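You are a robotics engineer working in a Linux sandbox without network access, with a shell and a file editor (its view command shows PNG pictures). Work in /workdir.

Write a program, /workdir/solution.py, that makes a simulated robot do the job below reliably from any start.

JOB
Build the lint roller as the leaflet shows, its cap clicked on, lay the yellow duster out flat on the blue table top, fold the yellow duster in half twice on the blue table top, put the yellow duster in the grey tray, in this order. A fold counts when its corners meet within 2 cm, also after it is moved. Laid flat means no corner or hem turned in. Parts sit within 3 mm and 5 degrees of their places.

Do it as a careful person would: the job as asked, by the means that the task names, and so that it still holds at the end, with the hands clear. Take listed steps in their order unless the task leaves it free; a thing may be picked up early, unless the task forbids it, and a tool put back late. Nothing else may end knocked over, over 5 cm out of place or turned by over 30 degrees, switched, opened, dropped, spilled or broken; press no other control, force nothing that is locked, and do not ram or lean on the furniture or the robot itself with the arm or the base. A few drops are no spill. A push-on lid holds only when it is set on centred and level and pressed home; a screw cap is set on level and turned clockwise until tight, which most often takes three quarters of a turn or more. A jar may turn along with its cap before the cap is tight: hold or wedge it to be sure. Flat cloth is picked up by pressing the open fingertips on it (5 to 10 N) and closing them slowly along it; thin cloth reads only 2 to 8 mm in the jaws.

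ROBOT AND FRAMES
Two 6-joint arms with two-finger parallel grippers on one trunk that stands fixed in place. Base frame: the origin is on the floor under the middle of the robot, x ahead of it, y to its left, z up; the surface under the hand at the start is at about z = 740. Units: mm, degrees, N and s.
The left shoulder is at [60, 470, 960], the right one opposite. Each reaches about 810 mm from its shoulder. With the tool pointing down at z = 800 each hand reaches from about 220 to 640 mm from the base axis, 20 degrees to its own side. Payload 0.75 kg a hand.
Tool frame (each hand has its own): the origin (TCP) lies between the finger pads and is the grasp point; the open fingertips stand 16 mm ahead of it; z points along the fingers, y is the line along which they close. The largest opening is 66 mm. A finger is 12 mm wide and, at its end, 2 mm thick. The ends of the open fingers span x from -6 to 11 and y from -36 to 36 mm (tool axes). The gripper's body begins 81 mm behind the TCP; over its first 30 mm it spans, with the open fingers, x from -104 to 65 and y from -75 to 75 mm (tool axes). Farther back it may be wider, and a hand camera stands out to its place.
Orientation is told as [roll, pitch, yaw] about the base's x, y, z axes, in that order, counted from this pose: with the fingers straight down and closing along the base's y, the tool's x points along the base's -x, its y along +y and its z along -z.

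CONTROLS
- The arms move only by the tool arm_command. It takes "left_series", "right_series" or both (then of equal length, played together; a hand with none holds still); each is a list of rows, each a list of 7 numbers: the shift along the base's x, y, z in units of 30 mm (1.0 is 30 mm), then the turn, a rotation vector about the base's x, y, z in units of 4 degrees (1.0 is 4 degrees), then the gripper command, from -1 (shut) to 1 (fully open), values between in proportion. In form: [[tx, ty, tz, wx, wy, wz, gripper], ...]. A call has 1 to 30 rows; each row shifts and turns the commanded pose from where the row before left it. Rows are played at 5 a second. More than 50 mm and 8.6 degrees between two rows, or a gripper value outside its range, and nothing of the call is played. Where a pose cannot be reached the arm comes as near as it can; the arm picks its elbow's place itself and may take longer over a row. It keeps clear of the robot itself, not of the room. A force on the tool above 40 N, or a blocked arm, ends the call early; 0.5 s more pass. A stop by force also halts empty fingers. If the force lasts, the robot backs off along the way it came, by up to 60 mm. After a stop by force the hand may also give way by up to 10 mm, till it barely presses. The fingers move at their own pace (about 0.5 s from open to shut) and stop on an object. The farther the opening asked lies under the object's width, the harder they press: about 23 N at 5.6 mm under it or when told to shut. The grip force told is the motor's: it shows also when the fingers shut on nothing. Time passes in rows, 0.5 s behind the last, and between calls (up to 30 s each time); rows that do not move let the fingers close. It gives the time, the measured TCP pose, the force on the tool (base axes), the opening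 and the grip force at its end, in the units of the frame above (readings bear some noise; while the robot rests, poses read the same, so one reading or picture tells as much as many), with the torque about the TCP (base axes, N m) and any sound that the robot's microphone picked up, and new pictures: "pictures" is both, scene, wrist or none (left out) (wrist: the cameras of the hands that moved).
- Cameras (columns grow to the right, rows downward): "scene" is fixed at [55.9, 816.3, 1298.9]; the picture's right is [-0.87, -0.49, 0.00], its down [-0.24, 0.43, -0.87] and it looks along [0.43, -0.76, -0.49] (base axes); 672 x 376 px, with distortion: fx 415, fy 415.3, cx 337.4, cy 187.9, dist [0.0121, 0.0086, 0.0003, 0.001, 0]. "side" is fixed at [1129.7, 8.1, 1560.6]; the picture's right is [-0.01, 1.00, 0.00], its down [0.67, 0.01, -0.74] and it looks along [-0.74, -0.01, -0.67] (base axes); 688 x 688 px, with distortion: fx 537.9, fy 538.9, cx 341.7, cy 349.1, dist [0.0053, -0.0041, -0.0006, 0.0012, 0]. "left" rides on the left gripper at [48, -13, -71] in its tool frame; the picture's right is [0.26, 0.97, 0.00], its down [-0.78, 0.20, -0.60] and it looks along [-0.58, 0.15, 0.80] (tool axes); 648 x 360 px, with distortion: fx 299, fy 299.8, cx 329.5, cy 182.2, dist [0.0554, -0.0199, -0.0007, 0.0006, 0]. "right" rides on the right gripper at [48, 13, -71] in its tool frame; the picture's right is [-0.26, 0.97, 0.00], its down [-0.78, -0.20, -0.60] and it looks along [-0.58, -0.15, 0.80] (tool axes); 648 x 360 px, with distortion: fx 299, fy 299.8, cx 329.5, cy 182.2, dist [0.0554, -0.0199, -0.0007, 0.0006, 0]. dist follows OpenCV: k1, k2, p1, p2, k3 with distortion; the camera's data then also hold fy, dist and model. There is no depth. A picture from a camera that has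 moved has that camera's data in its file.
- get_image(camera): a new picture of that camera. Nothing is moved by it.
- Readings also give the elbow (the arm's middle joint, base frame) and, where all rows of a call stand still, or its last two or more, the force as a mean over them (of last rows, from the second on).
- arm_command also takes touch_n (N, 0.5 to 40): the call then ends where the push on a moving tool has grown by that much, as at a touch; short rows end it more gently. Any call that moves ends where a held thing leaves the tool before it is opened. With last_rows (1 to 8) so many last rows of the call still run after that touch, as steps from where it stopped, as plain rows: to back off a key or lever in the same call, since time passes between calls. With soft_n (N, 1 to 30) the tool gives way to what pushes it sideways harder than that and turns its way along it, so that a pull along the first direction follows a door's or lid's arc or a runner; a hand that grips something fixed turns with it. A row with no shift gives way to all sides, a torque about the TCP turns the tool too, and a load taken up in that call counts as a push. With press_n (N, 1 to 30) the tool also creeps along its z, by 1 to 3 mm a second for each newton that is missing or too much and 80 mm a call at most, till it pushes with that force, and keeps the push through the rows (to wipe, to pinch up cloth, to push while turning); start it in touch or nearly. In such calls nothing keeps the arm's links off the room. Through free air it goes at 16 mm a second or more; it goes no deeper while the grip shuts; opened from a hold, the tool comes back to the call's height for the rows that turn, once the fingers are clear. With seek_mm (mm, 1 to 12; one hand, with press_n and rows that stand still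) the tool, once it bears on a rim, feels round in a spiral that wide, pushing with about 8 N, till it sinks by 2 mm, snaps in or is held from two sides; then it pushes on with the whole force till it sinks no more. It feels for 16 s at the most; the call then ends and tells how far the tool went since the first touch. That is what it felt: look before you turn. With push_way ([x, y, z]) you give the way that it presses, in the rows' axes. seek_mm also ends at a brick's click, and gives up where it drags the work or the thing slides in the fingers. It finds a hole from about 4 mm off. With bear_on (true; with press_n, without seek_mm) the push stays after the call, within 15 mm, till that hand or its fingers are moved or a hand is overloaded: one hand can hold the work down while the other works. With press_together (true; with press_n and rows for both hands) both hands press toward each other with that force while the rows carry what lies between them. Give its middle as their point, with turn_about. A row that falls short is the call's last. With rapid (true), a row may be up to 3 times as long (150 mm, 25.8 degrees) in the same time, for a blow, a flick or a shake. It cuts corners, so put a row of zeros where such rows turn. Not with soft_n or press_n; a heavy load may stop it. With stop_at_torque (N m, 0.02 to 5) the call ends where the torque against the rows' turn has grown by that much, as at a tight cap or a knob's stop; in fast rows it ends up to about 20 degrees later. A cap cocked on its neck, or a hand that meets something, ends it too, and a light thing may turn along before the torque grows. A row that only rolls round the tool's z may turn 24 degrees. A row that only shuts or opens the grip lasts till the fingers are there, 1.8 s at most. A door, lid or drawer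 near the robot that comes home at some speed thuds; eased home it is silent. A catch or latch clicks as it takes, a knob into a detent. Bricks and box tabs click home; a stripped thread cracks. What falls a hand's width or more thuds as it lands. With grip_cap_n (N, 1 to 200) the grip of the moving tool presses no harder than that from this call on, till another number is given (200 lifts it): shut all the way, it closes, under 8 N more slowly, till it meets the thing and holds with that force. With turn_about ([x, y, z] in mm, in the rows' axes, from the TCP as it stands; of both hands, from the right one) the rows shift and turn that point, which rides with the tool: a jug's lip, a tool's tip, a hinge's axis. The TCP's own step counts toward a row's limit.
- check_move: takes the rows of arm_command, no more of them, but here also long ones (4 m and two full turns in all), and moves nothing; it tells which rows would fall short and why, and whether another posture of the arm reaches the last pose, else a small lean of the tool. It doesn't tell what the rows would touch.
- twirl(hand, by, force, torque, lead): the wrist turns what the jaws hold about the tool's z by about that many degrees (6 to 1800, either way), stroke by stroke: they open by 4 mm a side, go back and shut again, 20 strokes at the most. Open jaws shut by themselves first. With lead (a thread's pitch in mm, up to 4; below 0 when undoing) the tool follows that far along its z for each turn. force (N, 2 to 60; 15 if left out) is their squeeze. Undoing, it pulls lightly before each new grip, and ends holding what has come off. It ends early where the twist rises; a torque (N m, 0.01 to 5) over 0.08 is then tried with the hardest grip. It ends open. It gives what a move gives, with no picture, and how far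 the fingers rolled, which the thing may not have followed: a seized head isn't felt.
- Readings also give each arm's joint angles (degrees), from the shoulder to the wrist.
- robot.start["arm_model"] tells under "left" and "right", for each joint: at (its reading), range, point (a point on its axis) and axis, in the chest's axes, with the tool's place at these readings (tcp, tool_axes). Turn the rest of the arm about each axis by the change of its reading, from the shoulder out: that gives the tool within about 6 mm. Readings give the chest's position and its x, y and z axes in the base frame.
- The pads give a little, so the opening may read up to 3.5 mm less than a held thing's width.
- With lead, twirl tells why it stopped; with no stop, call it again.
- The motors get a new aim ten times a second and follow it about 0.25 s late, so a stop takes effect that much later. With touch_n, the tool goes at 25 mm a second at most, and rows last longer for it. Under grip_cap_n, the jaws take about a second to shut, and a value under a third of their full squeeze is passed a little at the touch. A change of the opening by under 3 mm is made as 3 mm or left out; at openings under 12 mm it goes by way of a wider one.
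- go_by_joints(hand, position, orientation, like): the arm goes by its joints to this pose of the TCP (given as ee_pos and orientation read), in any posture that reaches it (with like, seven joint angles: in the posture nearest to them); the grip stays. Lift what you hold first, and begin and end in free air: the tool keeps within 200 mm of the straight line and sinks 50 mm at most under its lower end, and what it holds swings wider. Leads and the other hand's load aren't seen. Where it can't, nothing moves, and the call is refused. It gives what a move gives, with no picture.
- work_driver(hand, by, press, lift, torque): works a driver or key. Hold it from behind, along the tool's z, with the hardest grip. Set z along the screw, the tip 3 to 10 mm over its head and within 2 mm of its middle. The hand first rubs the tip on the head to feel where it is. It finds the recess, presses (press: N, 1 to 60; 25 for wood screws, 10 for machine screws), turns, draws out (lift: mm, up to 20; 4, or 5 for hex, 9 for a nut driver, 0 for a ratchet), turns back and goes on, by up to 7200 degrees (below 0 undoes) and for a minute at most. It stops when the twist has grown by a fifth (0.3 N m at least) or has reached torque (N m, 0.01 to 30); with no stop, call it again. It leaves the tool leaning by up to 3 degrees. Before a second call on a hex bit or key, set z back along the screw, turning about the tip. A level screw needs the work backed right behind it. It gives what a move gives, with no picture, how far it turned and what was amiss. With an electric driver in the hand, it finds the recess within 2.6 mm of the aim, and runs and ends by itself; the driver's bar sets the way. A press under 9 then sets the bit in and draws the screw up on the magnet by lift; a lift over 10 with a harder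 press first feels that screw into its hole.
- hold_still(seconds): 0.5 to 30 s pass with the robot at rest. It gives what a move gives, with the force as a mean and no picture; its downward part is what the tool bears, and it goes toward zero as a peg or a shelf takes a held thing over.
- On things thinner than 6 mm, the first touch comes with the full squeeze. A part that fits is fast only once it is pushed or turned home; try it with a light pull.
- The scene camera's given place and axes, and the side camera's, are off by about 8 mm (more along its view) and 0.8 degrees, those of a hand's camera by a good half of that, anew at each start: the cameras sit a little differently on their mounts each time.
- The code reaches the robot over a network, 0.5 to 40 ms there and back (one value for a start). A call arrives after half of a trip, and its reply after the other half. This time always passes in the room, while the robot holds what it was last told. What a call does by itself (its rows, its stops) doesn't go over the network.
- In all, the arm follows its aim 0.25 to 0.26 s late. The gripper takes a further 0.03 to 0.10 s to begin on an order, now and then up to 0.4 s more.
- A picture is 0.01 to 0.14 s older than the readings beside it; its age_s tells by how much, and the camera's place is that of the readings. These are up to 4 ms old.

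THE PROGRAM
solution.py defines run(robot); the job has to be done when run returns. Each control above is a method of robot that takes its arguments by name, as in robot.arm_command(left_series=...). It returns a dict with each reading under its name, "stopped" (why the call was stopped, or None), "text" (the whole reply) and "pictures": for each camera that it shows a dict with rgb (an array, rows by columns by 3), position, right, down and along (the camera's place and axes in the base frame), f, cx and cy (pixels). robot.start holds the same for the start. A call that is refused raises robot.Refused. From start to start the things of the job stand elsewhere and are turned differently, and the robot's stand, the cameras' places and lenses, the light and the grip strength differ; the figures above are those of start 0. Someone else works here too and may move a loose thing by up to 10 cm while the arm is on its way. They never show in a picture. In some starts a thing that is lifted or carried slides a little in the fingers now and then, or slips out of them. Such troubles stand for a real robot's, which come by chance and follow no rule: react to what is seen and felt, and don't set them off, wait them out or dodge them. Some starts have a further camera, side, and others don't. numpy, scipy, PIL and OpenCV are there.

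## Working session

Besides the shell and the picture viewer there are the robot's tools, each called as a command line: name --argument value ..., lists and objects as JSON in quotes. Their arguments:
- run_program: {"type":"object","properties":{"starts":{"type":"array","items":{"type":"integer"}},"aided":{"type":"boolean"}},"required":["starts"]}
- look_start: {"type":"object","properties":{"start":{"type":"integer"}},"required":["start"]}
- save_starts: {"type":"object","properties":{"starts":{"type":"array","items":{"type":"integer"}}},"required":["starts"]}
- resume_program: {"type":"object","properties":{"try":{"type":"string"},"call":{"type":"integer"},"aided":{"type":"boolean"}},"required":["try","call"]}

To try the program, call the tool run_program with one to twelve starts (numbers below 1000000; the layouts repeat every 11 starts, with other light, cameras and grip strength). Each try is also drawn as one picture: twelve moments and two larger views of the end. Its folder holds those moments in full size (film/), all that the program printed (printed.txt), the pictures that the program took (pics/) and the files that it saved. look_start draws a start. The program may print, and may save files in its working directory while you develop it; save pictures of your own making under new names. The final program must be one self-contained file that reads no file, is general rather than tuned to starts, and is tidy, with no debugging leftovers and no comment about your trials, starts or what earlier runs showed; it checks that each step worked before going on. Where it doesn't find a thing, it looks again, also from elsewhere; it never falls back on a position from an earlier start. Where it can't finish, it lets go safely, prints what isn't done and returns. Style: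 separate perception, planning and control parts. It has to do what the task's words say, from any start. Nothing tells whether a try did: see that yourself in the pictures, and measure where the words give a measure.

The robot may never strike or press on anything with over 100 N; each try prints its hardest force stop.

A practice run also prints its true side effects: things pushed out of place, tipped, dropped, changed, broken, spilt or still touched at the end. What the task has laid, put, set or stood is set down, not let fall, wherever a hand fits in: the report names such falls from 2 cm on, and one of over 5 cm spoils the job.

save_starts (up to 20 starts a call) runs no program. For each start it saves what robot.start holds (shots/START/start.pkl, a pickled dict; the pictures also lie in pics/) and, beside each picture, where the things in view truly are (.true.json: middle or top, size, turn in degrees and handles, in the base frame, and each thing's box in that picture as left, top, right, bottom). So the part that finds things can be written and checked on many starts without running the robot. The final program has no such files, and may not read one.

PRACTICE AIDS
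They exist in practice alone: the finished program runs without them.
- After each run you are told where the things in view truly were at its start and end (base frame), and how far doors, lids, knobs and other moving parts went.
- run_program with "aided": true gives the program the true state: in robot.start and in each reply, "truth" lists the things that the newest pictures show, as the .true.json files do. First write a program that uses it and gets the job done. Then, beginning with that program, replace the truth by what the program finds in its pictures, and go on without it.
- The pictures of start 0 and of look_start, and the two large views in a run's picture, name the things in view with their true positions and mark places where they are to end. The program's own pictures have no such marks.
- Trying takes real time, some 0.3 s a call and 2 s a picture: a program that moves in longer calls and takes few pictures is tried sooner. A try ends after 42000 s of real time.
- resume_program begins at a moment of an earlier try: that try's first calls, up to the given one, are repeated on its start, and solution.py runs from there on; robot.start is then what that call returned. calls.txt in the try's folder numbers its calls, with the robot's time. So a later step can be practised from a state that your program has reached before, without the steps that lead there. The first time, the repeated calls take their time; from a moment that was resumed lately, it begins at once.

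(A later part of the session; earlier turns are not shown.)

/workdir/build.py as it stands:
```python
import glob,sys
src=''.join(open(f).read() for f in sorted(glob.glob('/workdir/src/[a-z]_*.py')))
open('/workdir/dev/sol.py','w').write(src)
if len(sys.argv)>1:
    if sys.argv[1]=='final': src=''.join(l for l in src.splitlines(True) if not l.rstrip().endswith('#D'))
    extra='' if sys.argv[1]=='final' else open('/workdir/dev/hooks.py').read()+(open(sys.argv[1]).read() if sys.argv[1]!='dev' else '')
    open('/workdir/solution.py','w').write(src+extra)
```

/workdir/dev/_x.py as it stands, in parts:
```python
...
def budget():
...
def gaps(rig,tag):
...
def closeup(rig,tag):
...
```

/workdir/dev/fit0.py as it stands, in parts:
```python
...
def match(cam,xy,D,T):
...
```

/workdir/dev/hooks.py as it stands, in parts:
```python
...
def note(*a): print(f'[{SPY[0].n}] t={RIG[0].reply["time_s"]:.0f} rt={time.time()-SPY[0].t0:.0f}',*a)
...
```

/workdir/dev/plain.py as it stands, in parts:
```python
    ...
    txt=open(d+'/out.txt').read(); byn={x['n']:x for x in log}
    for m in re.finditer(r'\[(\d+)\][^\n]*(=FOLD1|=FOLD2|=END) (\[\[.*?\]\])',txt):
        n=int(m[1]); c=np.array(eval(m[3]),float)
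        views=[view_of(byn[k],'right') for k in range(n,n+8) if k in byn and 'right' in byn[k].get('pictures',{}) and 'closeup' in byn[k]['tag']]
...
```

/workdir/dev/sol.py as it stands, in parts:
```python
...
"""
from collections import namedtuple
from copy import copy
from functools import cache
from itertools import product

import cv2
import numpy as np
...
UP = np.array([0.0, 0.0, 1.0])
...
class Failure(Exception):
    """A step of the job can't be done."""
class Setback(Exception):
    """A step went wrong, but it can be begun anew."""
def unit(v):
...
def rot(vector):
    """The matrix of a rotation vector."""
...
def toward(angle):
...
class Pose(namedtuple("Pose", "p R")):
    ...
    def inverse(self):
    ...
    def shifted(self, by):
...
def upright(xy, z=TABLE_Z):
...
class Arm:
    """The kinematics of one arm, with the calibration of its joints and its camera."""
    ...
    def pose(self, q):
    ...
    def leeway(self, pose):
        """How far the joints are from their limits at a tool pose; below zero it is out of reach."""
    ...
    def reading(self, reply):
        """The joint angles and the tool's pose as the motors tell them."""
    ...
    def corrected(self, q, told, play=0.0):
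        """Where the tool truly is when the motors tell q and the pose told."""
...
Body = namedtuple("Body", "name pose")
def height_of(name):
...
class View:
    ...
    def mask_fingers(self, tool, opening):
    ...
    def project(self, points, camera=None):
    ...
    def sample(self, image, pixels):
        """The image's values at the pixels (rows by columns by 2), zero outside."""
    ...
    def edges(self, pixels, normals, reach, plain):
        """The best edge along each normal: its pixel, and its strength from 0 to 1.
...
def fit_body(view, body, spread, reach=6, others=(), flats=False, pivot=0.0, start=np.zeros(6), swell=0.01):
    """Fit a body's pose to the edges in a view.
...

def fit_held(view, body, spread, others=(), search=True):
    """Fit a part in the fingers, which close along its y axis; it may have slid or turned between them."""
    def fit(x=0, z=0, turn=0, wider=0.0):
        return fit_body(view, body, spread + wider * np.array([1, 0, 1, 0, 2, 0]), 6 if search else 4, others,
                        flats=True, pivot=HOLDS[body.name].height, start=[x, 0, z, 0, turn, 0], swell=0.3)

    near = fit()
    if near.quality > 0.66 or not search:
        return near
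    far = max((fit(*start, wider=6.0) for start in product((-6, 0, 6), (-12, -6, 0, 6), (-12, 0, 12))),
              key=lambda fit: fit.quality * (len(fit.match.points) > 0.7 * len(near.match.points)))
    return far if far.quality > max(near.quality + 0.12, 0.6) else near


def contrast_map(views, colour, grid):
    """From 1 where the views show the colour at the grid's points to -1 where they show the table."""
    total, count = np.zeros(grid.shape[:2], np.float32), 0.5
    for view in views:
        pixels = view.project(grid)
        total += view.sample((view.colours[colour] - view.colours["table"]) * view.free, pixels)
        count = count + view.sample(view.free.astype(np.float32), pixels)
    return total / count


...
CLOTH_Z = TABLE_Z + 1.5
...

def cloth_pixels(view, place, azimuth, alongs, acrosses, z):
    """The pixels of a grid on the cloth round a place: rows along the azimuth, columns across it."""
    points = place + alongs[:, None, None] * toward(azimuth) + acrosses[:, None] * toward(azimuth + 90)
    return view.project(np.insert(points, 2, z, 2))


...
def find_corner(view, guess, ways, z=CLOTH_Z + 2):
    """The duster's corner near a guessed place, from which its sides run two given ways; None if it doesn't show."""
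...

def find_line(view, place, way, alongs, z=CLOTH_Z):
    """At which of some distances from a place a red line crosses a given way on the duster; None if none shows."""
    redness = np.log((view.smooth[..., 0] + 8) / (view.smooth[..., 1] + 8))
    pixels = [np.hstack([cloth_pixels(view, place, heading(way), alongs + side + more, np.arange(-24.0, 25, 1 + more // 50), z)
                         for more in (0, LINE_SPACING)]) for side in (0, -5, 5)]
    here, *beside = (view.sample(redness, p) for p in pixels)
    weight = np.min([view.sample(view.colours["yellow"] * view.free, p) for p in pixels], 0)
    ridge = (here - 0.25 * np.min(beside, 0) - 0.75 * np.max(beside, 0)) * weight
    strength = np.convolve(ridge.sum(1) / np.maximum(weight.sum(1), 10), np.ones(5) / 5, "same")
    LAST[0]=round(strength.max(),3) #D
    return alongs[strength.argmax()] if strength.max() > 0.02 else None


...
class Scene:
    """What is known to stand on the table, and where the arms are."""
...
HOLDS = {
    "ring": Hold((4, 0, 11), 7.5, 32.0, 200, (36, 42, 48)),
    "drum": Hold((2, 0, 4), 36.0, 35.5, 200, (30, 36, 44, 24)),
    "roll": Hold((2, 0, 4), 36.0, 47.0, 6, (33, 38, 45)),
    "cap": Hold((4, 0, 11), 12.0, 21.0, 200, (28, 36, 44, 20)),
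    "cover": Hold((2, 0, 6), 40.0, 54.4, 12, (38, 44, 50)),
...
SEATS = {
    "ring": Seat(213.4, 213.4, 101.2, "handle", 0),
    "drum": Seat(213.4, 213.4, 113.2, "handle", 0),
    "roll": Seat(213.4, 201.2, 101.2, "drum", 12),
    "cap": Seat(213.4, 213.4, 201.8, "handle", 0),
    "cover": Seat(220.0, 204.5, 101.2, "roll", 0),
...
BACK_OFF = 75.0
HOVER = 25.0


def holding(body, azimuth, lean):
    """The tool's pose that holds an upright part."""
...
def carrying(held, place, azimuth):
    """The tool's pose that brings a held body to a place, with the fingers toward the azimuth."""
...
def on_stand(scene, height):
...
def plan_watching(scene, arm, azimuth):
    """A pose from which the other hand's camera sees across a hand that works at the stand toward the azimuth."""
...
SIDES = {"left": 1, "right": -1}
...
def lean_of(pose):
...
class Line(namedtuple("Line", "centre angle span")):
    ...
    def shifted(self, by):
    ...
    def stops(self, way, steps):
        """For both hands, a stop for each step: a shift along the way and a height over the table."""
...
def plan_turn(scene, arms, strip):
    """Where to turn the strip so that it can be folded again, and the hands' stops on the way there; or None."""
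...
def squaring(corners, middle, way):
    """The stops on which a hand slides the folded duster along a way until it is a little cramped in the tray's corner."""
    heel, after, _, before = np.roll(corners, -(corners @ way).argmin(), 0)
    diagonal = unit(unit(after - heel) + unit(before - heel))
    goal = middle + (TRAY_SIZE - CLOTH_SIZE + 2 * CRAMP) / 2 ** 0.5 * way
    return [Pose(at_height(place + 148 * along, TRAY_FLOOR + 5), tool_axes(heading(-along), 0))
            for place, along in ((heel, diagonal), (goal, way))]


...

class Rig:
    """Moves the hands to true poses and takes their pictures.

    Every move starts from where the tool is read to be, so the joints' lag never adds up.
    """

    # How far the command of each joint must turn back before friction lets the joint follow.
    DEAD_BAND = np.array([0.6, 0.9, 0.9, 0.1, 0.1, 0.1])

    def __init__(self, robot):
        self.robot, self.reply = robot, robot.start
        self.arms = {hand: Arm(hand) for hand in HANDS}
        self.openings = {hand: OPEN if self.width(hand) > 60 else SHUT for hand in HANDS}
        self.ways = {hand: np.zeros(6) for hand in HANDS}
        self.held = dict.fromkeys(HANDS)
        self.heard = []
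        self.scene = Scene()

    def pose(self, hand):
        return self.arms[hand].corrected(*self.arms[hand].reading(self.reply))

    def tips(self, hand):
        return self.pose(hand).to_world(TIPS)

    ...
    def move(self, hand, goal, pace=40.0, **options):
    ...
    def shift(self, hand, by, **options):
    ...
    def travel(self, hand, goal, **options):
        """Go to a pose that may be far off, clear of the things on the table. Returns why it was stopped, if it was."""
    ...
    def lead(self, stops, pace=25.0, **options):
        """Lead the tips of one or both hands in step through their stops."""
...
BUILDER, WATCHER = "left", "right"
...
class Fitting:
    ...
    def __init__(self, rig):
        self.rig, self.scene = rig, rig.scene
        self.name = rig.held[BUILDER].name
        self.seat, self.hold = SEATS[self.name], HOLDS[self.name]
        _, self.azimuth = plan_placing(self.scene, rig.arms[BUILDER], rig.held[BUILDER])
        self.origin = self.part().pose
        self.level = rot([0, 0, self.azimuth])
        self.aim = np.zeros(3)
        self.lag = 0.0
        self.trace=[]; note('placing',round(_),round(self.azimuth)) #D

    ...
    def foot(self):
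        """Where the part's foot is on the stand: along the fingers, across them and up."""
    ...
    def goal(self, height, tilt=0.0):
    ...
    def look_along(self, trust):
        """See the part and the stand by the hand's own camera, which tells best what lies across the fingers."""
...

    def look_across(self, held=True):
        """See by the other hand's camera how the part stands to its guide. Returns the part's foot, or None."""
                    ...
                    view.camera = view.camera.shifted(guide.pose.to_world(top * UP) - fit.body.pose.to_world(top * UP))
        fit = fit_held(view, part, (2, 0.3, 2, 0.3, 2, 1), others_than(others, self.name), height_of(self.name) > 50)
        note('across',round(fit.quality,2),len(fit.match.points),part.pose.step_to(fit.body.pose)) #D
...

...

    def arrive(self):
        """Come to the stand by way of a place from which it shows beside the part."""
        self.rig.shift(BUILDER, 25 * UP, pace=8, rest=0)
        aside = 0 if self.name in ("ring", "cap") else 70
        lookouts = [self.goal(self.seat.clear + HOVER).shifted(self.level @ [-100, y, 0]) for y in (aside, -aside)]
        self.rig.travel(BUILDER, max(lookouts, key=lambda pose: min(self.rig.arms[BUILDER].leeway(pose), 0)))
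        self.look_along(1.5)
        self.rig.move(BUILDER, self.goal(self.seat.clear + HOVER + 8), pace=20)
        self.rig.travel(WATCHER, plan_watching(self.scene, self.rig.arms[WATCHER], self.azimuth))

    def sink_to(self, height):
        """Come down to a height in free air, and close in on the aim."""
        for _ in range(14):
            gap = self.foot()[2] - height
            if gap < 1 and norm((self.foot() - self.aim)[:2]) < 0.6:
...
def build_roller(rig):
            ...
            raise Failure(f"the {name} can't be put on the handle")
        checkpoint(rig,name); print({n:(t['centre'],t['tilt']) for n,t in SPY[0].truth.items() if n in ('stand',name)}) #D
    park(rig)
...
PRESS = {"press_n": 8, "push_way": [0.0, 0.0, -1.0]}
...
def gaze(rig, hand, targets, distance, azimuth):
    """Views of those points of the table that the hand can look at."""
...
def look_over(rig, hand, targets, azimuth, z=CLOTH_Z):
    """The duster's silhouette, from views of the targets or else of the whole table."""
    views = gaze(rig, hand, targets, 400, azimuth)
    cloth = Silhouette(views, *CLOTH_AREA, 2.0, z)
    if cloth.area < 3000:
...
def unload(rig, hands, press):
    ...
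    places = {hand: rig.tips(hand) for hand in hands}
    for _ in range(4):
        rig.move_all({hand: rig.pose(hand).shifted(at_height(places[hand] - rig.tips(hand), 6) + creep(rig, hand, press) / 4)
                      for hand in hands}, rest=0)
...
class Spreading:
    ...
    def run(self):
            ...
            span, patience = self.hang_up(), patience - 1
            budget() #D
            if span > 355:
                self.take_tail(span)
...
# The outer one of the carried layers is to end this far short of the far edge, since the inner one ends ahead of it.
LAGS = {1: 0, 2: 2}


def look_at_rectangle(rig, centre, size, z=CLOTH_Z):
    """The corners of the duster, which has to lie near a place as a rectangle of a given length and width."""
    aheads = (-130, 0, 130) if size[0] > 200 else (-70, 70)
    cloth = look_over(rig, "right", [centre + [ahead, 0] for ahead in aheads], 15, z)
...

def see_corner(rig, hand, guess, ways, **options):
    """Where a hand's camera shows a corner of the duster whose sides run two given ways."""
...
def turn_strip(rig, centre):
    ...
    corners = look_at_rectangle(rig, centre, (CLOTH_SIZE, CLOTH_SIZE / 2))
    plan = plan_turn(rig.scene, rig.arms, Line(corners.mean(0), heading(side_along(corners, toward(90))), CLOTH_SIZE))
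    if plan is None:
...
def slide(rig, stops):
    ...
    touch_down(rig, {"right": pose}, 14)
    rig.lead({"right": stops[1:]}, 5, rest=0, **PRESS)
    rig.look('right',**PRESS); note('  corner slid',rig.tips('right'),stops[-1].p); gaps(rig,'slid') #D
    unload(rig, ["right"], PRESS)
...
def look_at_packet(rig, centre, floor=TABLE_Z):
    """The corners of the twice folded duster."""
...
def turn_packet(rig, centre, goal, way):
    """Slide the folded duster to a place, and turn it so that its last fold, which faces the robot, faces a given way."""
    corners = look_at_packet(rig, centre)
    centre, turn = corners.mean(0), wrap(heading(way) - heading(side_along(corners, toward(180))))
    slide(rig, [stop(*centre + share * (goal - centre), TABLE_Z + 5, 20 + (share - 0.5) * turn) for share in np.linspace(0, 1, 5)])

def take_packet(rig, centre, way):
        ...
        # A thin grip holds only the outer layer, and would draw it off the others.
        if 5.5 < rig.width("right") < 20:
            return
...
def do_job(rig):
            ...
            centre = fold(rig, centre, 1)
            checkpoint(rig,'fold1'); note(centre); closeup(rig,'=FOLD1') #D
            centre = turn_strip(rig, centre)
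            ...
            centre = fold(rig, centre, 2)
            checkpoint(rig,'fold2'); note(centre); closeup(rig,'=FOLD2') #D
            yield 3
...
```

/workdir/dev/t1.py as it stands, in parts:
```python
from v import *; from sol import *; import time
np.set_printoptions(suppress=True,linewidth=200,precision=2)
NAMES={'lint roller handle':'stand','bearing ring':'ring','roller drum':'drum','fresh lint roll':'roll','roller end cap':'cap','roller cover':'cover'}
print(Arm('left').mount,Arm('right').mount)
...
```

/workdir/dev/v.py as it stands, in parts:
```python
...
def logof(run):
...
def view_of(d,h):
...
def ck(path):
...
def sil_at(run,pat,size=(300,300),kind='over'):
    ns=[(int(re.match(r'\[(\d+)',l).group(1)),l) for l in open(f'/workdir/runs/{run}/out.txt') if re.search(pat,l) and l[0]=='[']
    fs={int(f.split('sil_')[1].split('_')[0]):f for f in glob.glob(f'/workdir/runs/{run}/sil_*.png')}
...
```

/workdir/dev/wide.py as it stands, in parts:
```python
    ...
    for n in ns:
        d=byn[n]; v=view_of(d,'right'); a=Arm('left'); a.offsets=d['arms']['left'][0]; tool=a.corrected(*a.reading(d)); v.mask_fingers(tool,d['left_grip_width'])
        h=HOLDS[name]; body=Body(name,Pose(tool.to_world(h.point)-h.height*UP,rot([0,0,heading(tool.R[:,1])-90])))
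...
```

View /workdir/view/m.png

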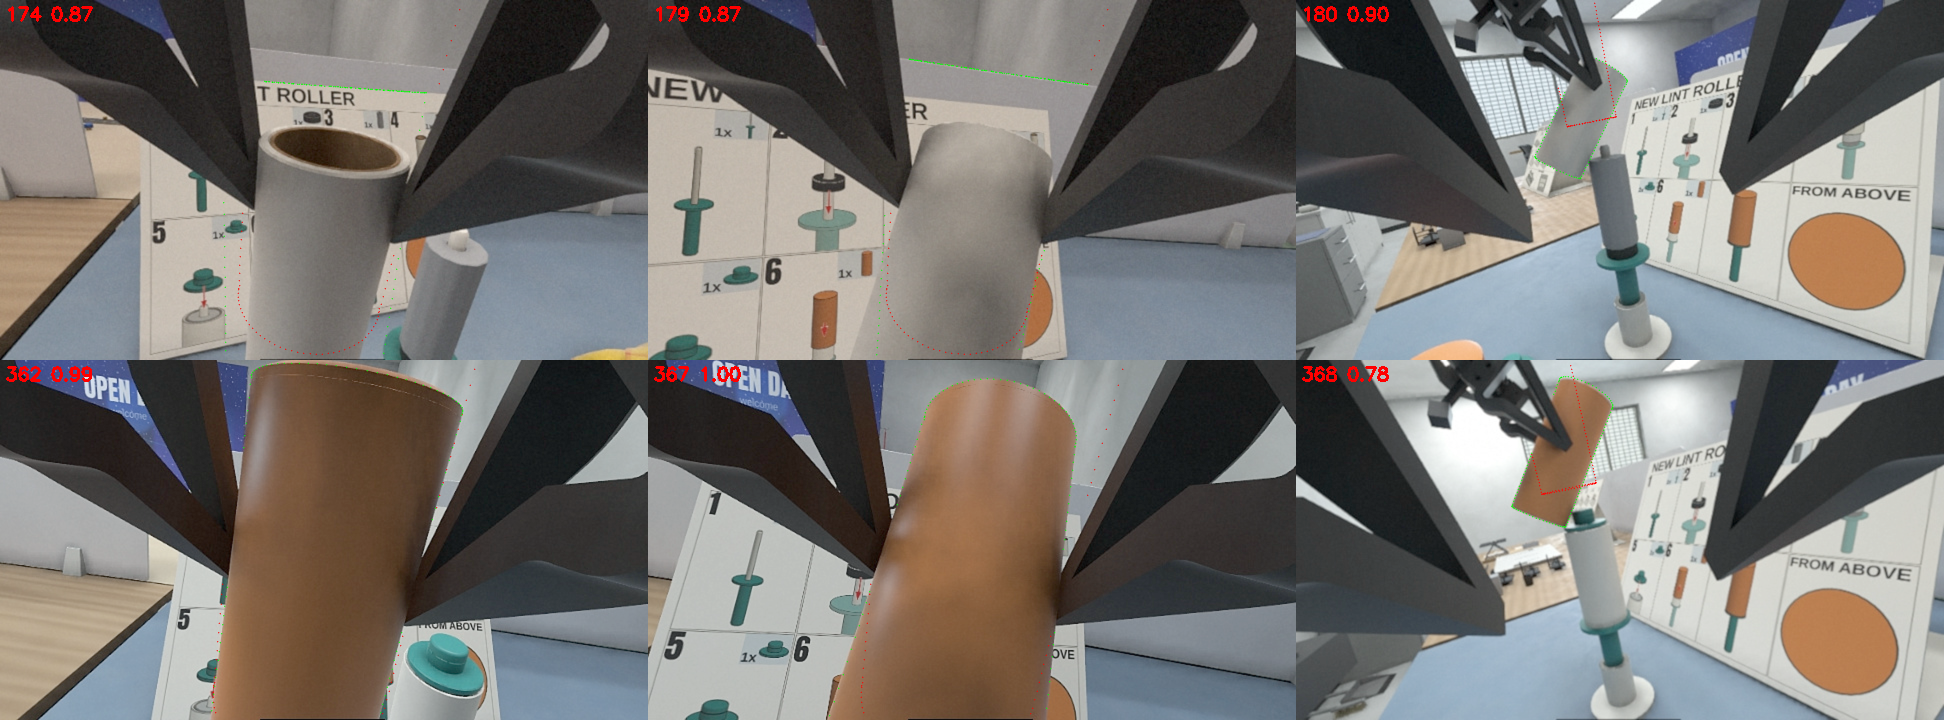

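```bash
cd /workdir; python3 - <<'F'
import sys; sys.path.insert(0,'dev'); from ed import *
cut('c_scene','def fit_held','def contrast_map','''def fit_held(view, body, spread, others=(), slip=12):
    """Fit a part in the fingers, which close along its y axis; it may have turned between them, and slid down by a slip."""
    def fit(x=0, z=0, turn=0, wider=0.0):
        return fit_body(view, body, spread + wider * np.array([1, 0, 1, 0, 2, 0]), 6 if slip else 4, others,
                        flats=True, pivot=HOLDS[body.name].height, start=[x, 0, z, 0, turn, 0], swell=0.3)

    near = fit()
    if near.quality > 0.6 + slip / 200 or not slip:
        return near
    far = max((fit(*start, wider=6.0) for start in product((-6, 0, 6), range(-slip, 7, 6), (-12, 0, 12))),
              key=lambda fit: fit.quality * (len(fit.match.points) > 0.7 * len(near.match.points)))
    return far if far.quality > max(near.quality + 0.12, 0.6) else near


''')
sub('h_roller','def look_across(self, held=True):','def look_across(self, held=True, slip=12):')
sub('h_roller','height_of(self.name) > 50)','slip if self.tall else 0)')
sub('h_roller','''        self.seat, self.hold = SEATS[self.name], HOLDS[self.name]
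''','''        self.seat, self.hold, self.tall = SEATS[self.name], HOLDS[self.name], height_of(self.name) > 50
''')
cut('h_roller','    def arrive(self):','    def sink_to','''    def arrive(self):
        """Come over the stand, by way of a place from which it shows beside the part, and high enough for a part that slips."""
        rig, height = self.rig, self.seat.clear + HOVER + 8 + SLIP * self.tall
        rig.shift(BUILDER, 25 * UP, pace=8, rest=0)
        lookouts = [self.goal(self.seat.clear + HOVER).shifted(self.level @ [-100, y * self.tall, 0]) for y in (70, -70)]
        rig.travel(BUILDER, max(lookouts, key=lambda pose: min(rig.arms[BUILDER].leeway(pose), 0)))
        self.look_along(1.5)
        rig.shift(BUILDER, (height - self.foot()[2]) * UP, pace=15, rest=0)
        rig.move(BUILDER, self.goal(height), pace=20)
        rig.travel(WATCHER, plan_watching(self.scene, rig.arms[WATCHER], self.azimuth))
        if self.tall:
            self.look_across(slip=SLIP + 12)

''')
sub('e_planning','HOVER = 25.0\n','HOVER = 25.0\n# How far a tall part may slide down between the fingers on its way.\nSLIP = 42\n')

# corner check
sub('d_cloth','def find_line(','''def unevenness(view, corner, ways, margin, z):
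    """How clearly a hem or a pleat shows in the plain square at the duster's corner, more than a margin within its edges."""
    spans = np.arange(0.0, 55)
    pixels = view.project(np.insert(corner + spans[:, None, None] * ways[0] + spans[:, None] * ways[1], 2, z, 2))
    green = np.log(view.sample(view.smooth[..., 1], pixels) + 8)
    ridges = np.abs(cv2.GaussianBlur(green, (0, 0), 3.5) - cv2.GaussianBlur(green, (0, 0), 1))
    ridges *= cv2.erode(view.sample(view.free.astype(np.float32), pixels), np.ones((13, 13)))
    ridges = np.sort(ridges[margin:41, margin:41], None)
    return ridges[-20:].mean() - 2 * np.median(ridges)


def find_line(''')
sub('j_folding','def see_corner(','''def check_layers(rig, corners, way, layers):
    """Look closely whether all layers meet at that corner of the folded duster which lies farthest along a way."""
    corner, ways = corner_of(corners, way)
    for view in gaze(rig, "right", [corner + 28 * sum(ways) + [-22, 7]], 230, 15):
        seen = find_corner(view, corner, ways, CLOTH_Z + layers)
        fault = unevenness(view, corner if seen is None else seen, ways, STRAYS[layers], CLOTH_Z + layers)
        note('=CHECK',layers,round(1000*fault),corner,seen); gaps(rig,'check') #D
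        if fault > 0.025 and rig.time_left() > TIME_FOR_DUSTER:
            raise Setback("the duster's corners don't meet")


def see_corner(''')
sub('j_folding','LAGS = {1: 0, 2: 2}\n','''LAGS = {1: 0, 2: 2}
# How far within the outline the hem of one of two or of four layers may lie.
STRAYS = {2: 14, 4: 19}
# With less time than this left, a fold that is not quite even is kept rather than begun anew.
TIME_FOR_DUSTER = 3600
''')
sub('d_cloth','def cloth_pixels(','''def corner_of(corners, direction):
    """The corner of a rectangle that lies farthest along a direction, and the ways in which its sides run from it."""
    corner, after, _, before = np.roll(corners, -(corners @ direction).argmax(), 0)
    return corner, (unit(after - corner), unit(before - corner))


def cloth_pixels(''')
sub('e_planning','''    heel, after, _, before = np.roll(corners, -(corners @ way).argmin(), 0)
    diagonal = unit(unit(after - heel) + unit(before - heel))
''','''    heel, sides = corner_of(corners, -way)
''')
sub('e_planning','((heel, diagonal), (goal, way))','((heel, unit(sum(sides))), (goal, way))')
sub('j_folding','''    plan = plan_turn(''','''    for side in SIDES.values():
        check_layers(rig, corners, toward(45 * side), 2)
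    plan = plan_turn(''')
sub('j_folding','''    corners = look_at_packet(rig, centre)
    centre, turn''','''    corners = look_at_packet(rig, centre)
    check_layers(rig, corners, toward(45), 4)
    centre, turn''')
sub('j_folding',"; closeup(rig,'=FOLD1') #D"," #D"); sub('j_folding',"; closeup(rig,'=FOLD2') #D"," #D")
sub('j_folding','''    rig.lead({"right": stops[1:]}, 5, rest=0, **PRESS)
''','''    for rest_of_way in (stops[1:], stops[-1:]):
        rig.lead({"right": rest_of_way}, 5, rest=0, **PRESS)
''')
sub('j_folding','''    for _ in range(4):
        corners = look_at_packet(rig, centre)''','''    for least in (4.6, 4.2, 3.8, 2.0, 2.0):
        corners = look_at_packet(rig, centre)''')
sub('j_folding','if 5.5 < rig.width','if least < rig.width')
# time
sub('a_geometry','from itertools import product\n','from itertools import product\nfrom time import time\n')
sub('f_control','class Rig:','# The real time, in seconds, that the job may take.\nTIME_LIMIT = 38000\n\n\nclass Rig:')
sub('f_control','''        self.scene = Scene()

''','''        self.scene = Scene()
        self.deadline = time() + TIME_LIMIT

    def time_left(self):
        return self.deadline - time()

''')
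sub('i_duster','''    views = gaze(rig, hand, targets, 400, azimuth)
    cloth =''','''    if rig.time_left() < 0:
        raise Failure("the time is up")
    views = gaze(rig, hand, targets, 400, azimuth)
    cloth =''')
sub('a_geometry','from collections import namedtuple\n','import time\nfrom collections import namedtuple\n'); sub('a_geometry','from time import time\n','')
sub('f_control','time() + TIME','time.time() + TIME'); sub('f_control','deadline - time()','deadline - time.time()')
sub('i_duster','            budget() #D\n',''); sub('j_folding','            budget() #D\n','')
F
python3 build.py; grep -n "fit_held\|\.sample(view.smooth" src/*.py; sed -n '/    def sample/,/^    def /p' src/b_vision.py
cat > /tmp/t.py <<'F'
import sys,time; sys.path.insert(0,'/workdir/dev')
from v import *
import sol
from sol import *
from multiprocessing import Pool
def tool(d):
    a=sol.Arm('left'); a.offsets=d['arms']['left'][0]; return a.corrected(*a.reading(d))
def job(run):
  cv2.setNumThreads(1); out=[]
  log=logof(run); txt=open(f'/workdir/runs/{run}/out.txt').read()
  for c,name in (('ring','drum'),('drum','roll'),('cap','cover')):
    try: st=ck(f'{run}/ck_{c}.pkl')
    except Exception: continue
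    t=txt[txt.index('checkpoint '+c):]; n0=int(re.search(r'\[(\d+)\][^\n]*placing',t)[1]); n=int(re.search(r'\[(\d+)\][^\n]*across',t)[1]); az=int(re.search(r'placing \S+ (\S+)',t)[1])
    b=Body(name,upright((0,0))); h=holding(b,0,lean_of(tool(log[n0]))).inverse()@b.pose
    d=log[n]; v=view_of(d,'right'); v.mask_fingers(tool(d),d['left_grip_width']); body=Body(name,tool(d)@h); r=[]
    body=fit_held(v,body,(3,.3,3,.3,2,1)).body
    for up in (0,20,45):
        f=fit_held(v,Body(name,body.pose.shifted(up*UP)),(2, 0.3, 2, 0.3, 2, 1),(),54); r.append((round(f.quality,2),round((f.body.pose.p-body.pose.p)[2])))
    sc=Scene(); sc.bodies=st['bodies']; sc.leaflet=st['leaflet']; a=sol.Arm('left'); g=carrying(Body(name,h),on_stand(sc,SEATS[name].clear+75),az)
    out.append(f"{run} {name} {r} lee {[round(a.leeway(g.shifted(rot([0,0,az])@s))) for s in ([0,0,0],[-100,70,0],[-100,70,-50],[-100,-70,0],[-100,-70,-50])]}")
  return '\n'.join(out)
import os; print(os.cpu_count())
with Pool(4) as p:
    for o in p.map(job,[f'123_start{k}' for k in (112,114,115,116,117,118,120,121)]): print(o)
F
time python3 /tmp/t.py
```

```text
src/c_scene.py:44:def fit_held(view, body, spread, others=(), slip=12):
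src/d_cloth.py:126:    green = np.log(view.sample(view.smooth[..., 1], pixels) + 8)
src/h_roller.py:125:        fit = fit_held(view, self.part(), (0.4, 1.5, 0.6, 2, 1, 1), others_than(self.scene.bodies))
src/h_roller.py:147:        fit = fit_held(view, part, (2, 0.3, 2, 0.3, 2, 1), others_than(others, self.name), slip if self.tall else 0)
    def sample(self, image, pixels):
        """The image's values at the pixels (rows by columns by 2), zero outside."""
        pixels = np.clip(pixels, -50, 2000).astype(np.float32)
        return cv2.remap(image, pixels[..., 0], pixels[..., 1], cv2.INTER_LINEAR)

    def shows(self, pixels):
2
123_start112 drum [(0.97, 0), (0.98, 0), (0.97, 0)] lee [41, 49, 39, 52, 42]
123_start112 roll [(0.93, 0), (0.93, 0), (0.93, 0)] lee [43, 36, 27, 40, 31]
123_start112 cover [(1.0, 0), (1.0, 0), (1.0, 0)] lee [36, 34, 25, 32, 23]
123_start114 drum [(0.98, 0), (0.98, 0), (0.98, 0)] lee [42, 41, 31, 43, 33]
123_start114 roll [(0.84, 0), (0.84, 0), (0.84, 0)] lee [38, 37, 27, 39, 30]
123_start114 cover [(1.0, 0), (1.0, 0), (1.0, 0)] lee [35, 34, 24, 42, 33]
123_start115 drum [(0.98, 0), (0.98, 0), (0.98, 0)] lee [50, 49, 40, 51, 42]
123_start115 roll [(0.84, 0), (0.84, 0), (0.84, 0)] lee [37, 40, 31, 39, 29]
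123_start115 cover [(0.9, 0), (0.9, 0), (0.9, 1)] lee [41, 44, 36, 52, 45]
123_start116 drum [(1.0, 0), (1.0, 0), (1.0, 0)] lee [41, 41, 32, 42, 33]
123_start116 roll [(0.88, 0), (0.88, 0), (0.88, 0)] lee [37, 38, 28, 39, 29]
123_start116 cover [(0.96, 0), (0.99, 0), (0.97, 0)] lee [39, 39, 29, 48, 40]
123_start117 drum [(0.89, 0), (0.92, 0), (0.92, 0)] lee [45, 42, 33, 42, 32]
123_start117 roll [(0.96, 0), (0.97, 0), (0.97, 0)] lee [44, 39, 29, 38, 29]
123_start117 cover [(0.94, 0), (0.94, 0), (0.94, 0)] lee [38, 34, 25, 33, 24]
123_start118 drum [(0.97, 0), (0.98, 0), (0.97, 0)] lee [45, 41, 31, 43, 34]
123_start118 roll [(0.83, 0), (0.85, 0), (0.84, 0)] lee [40, 36, 27, 39, 29]
123_start118 cover [(1.0, 0), (1.0, 0), (1.0, 0)] lee [42, 38, 29, 48, 40]
123_start120 drum [(0.96, 0), (0.96, 0), (0.96, 0)] lee [52, 49, 40, 49, 39]
123_start120 roll [(0.89, 0), (0.9, 0), (0.9, 0)] lee [39, 38, 29, 38, 28]
123_start120 cover [(0.84, 0), (0.83, 0), (0.83, 0)] lee [38, 35, 26, 44, 36]
123_start121 drum [(0.99, 0), (1.0, 0), (0.99, 0)] lee [43, 41, 32, 41, 32]
123_start121 roll [(0.94, 0), (0.94, 0), (0.94, 0)] lee [39, 38, 28, 38, 28]
123_start121 cover [(0.96, 0), (0.96, 0), (0.96, 0)] lee [44, 43, 34, 53, 45]
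real	0m35.742s
user	1m9.385s
sys	0m0.274s
```

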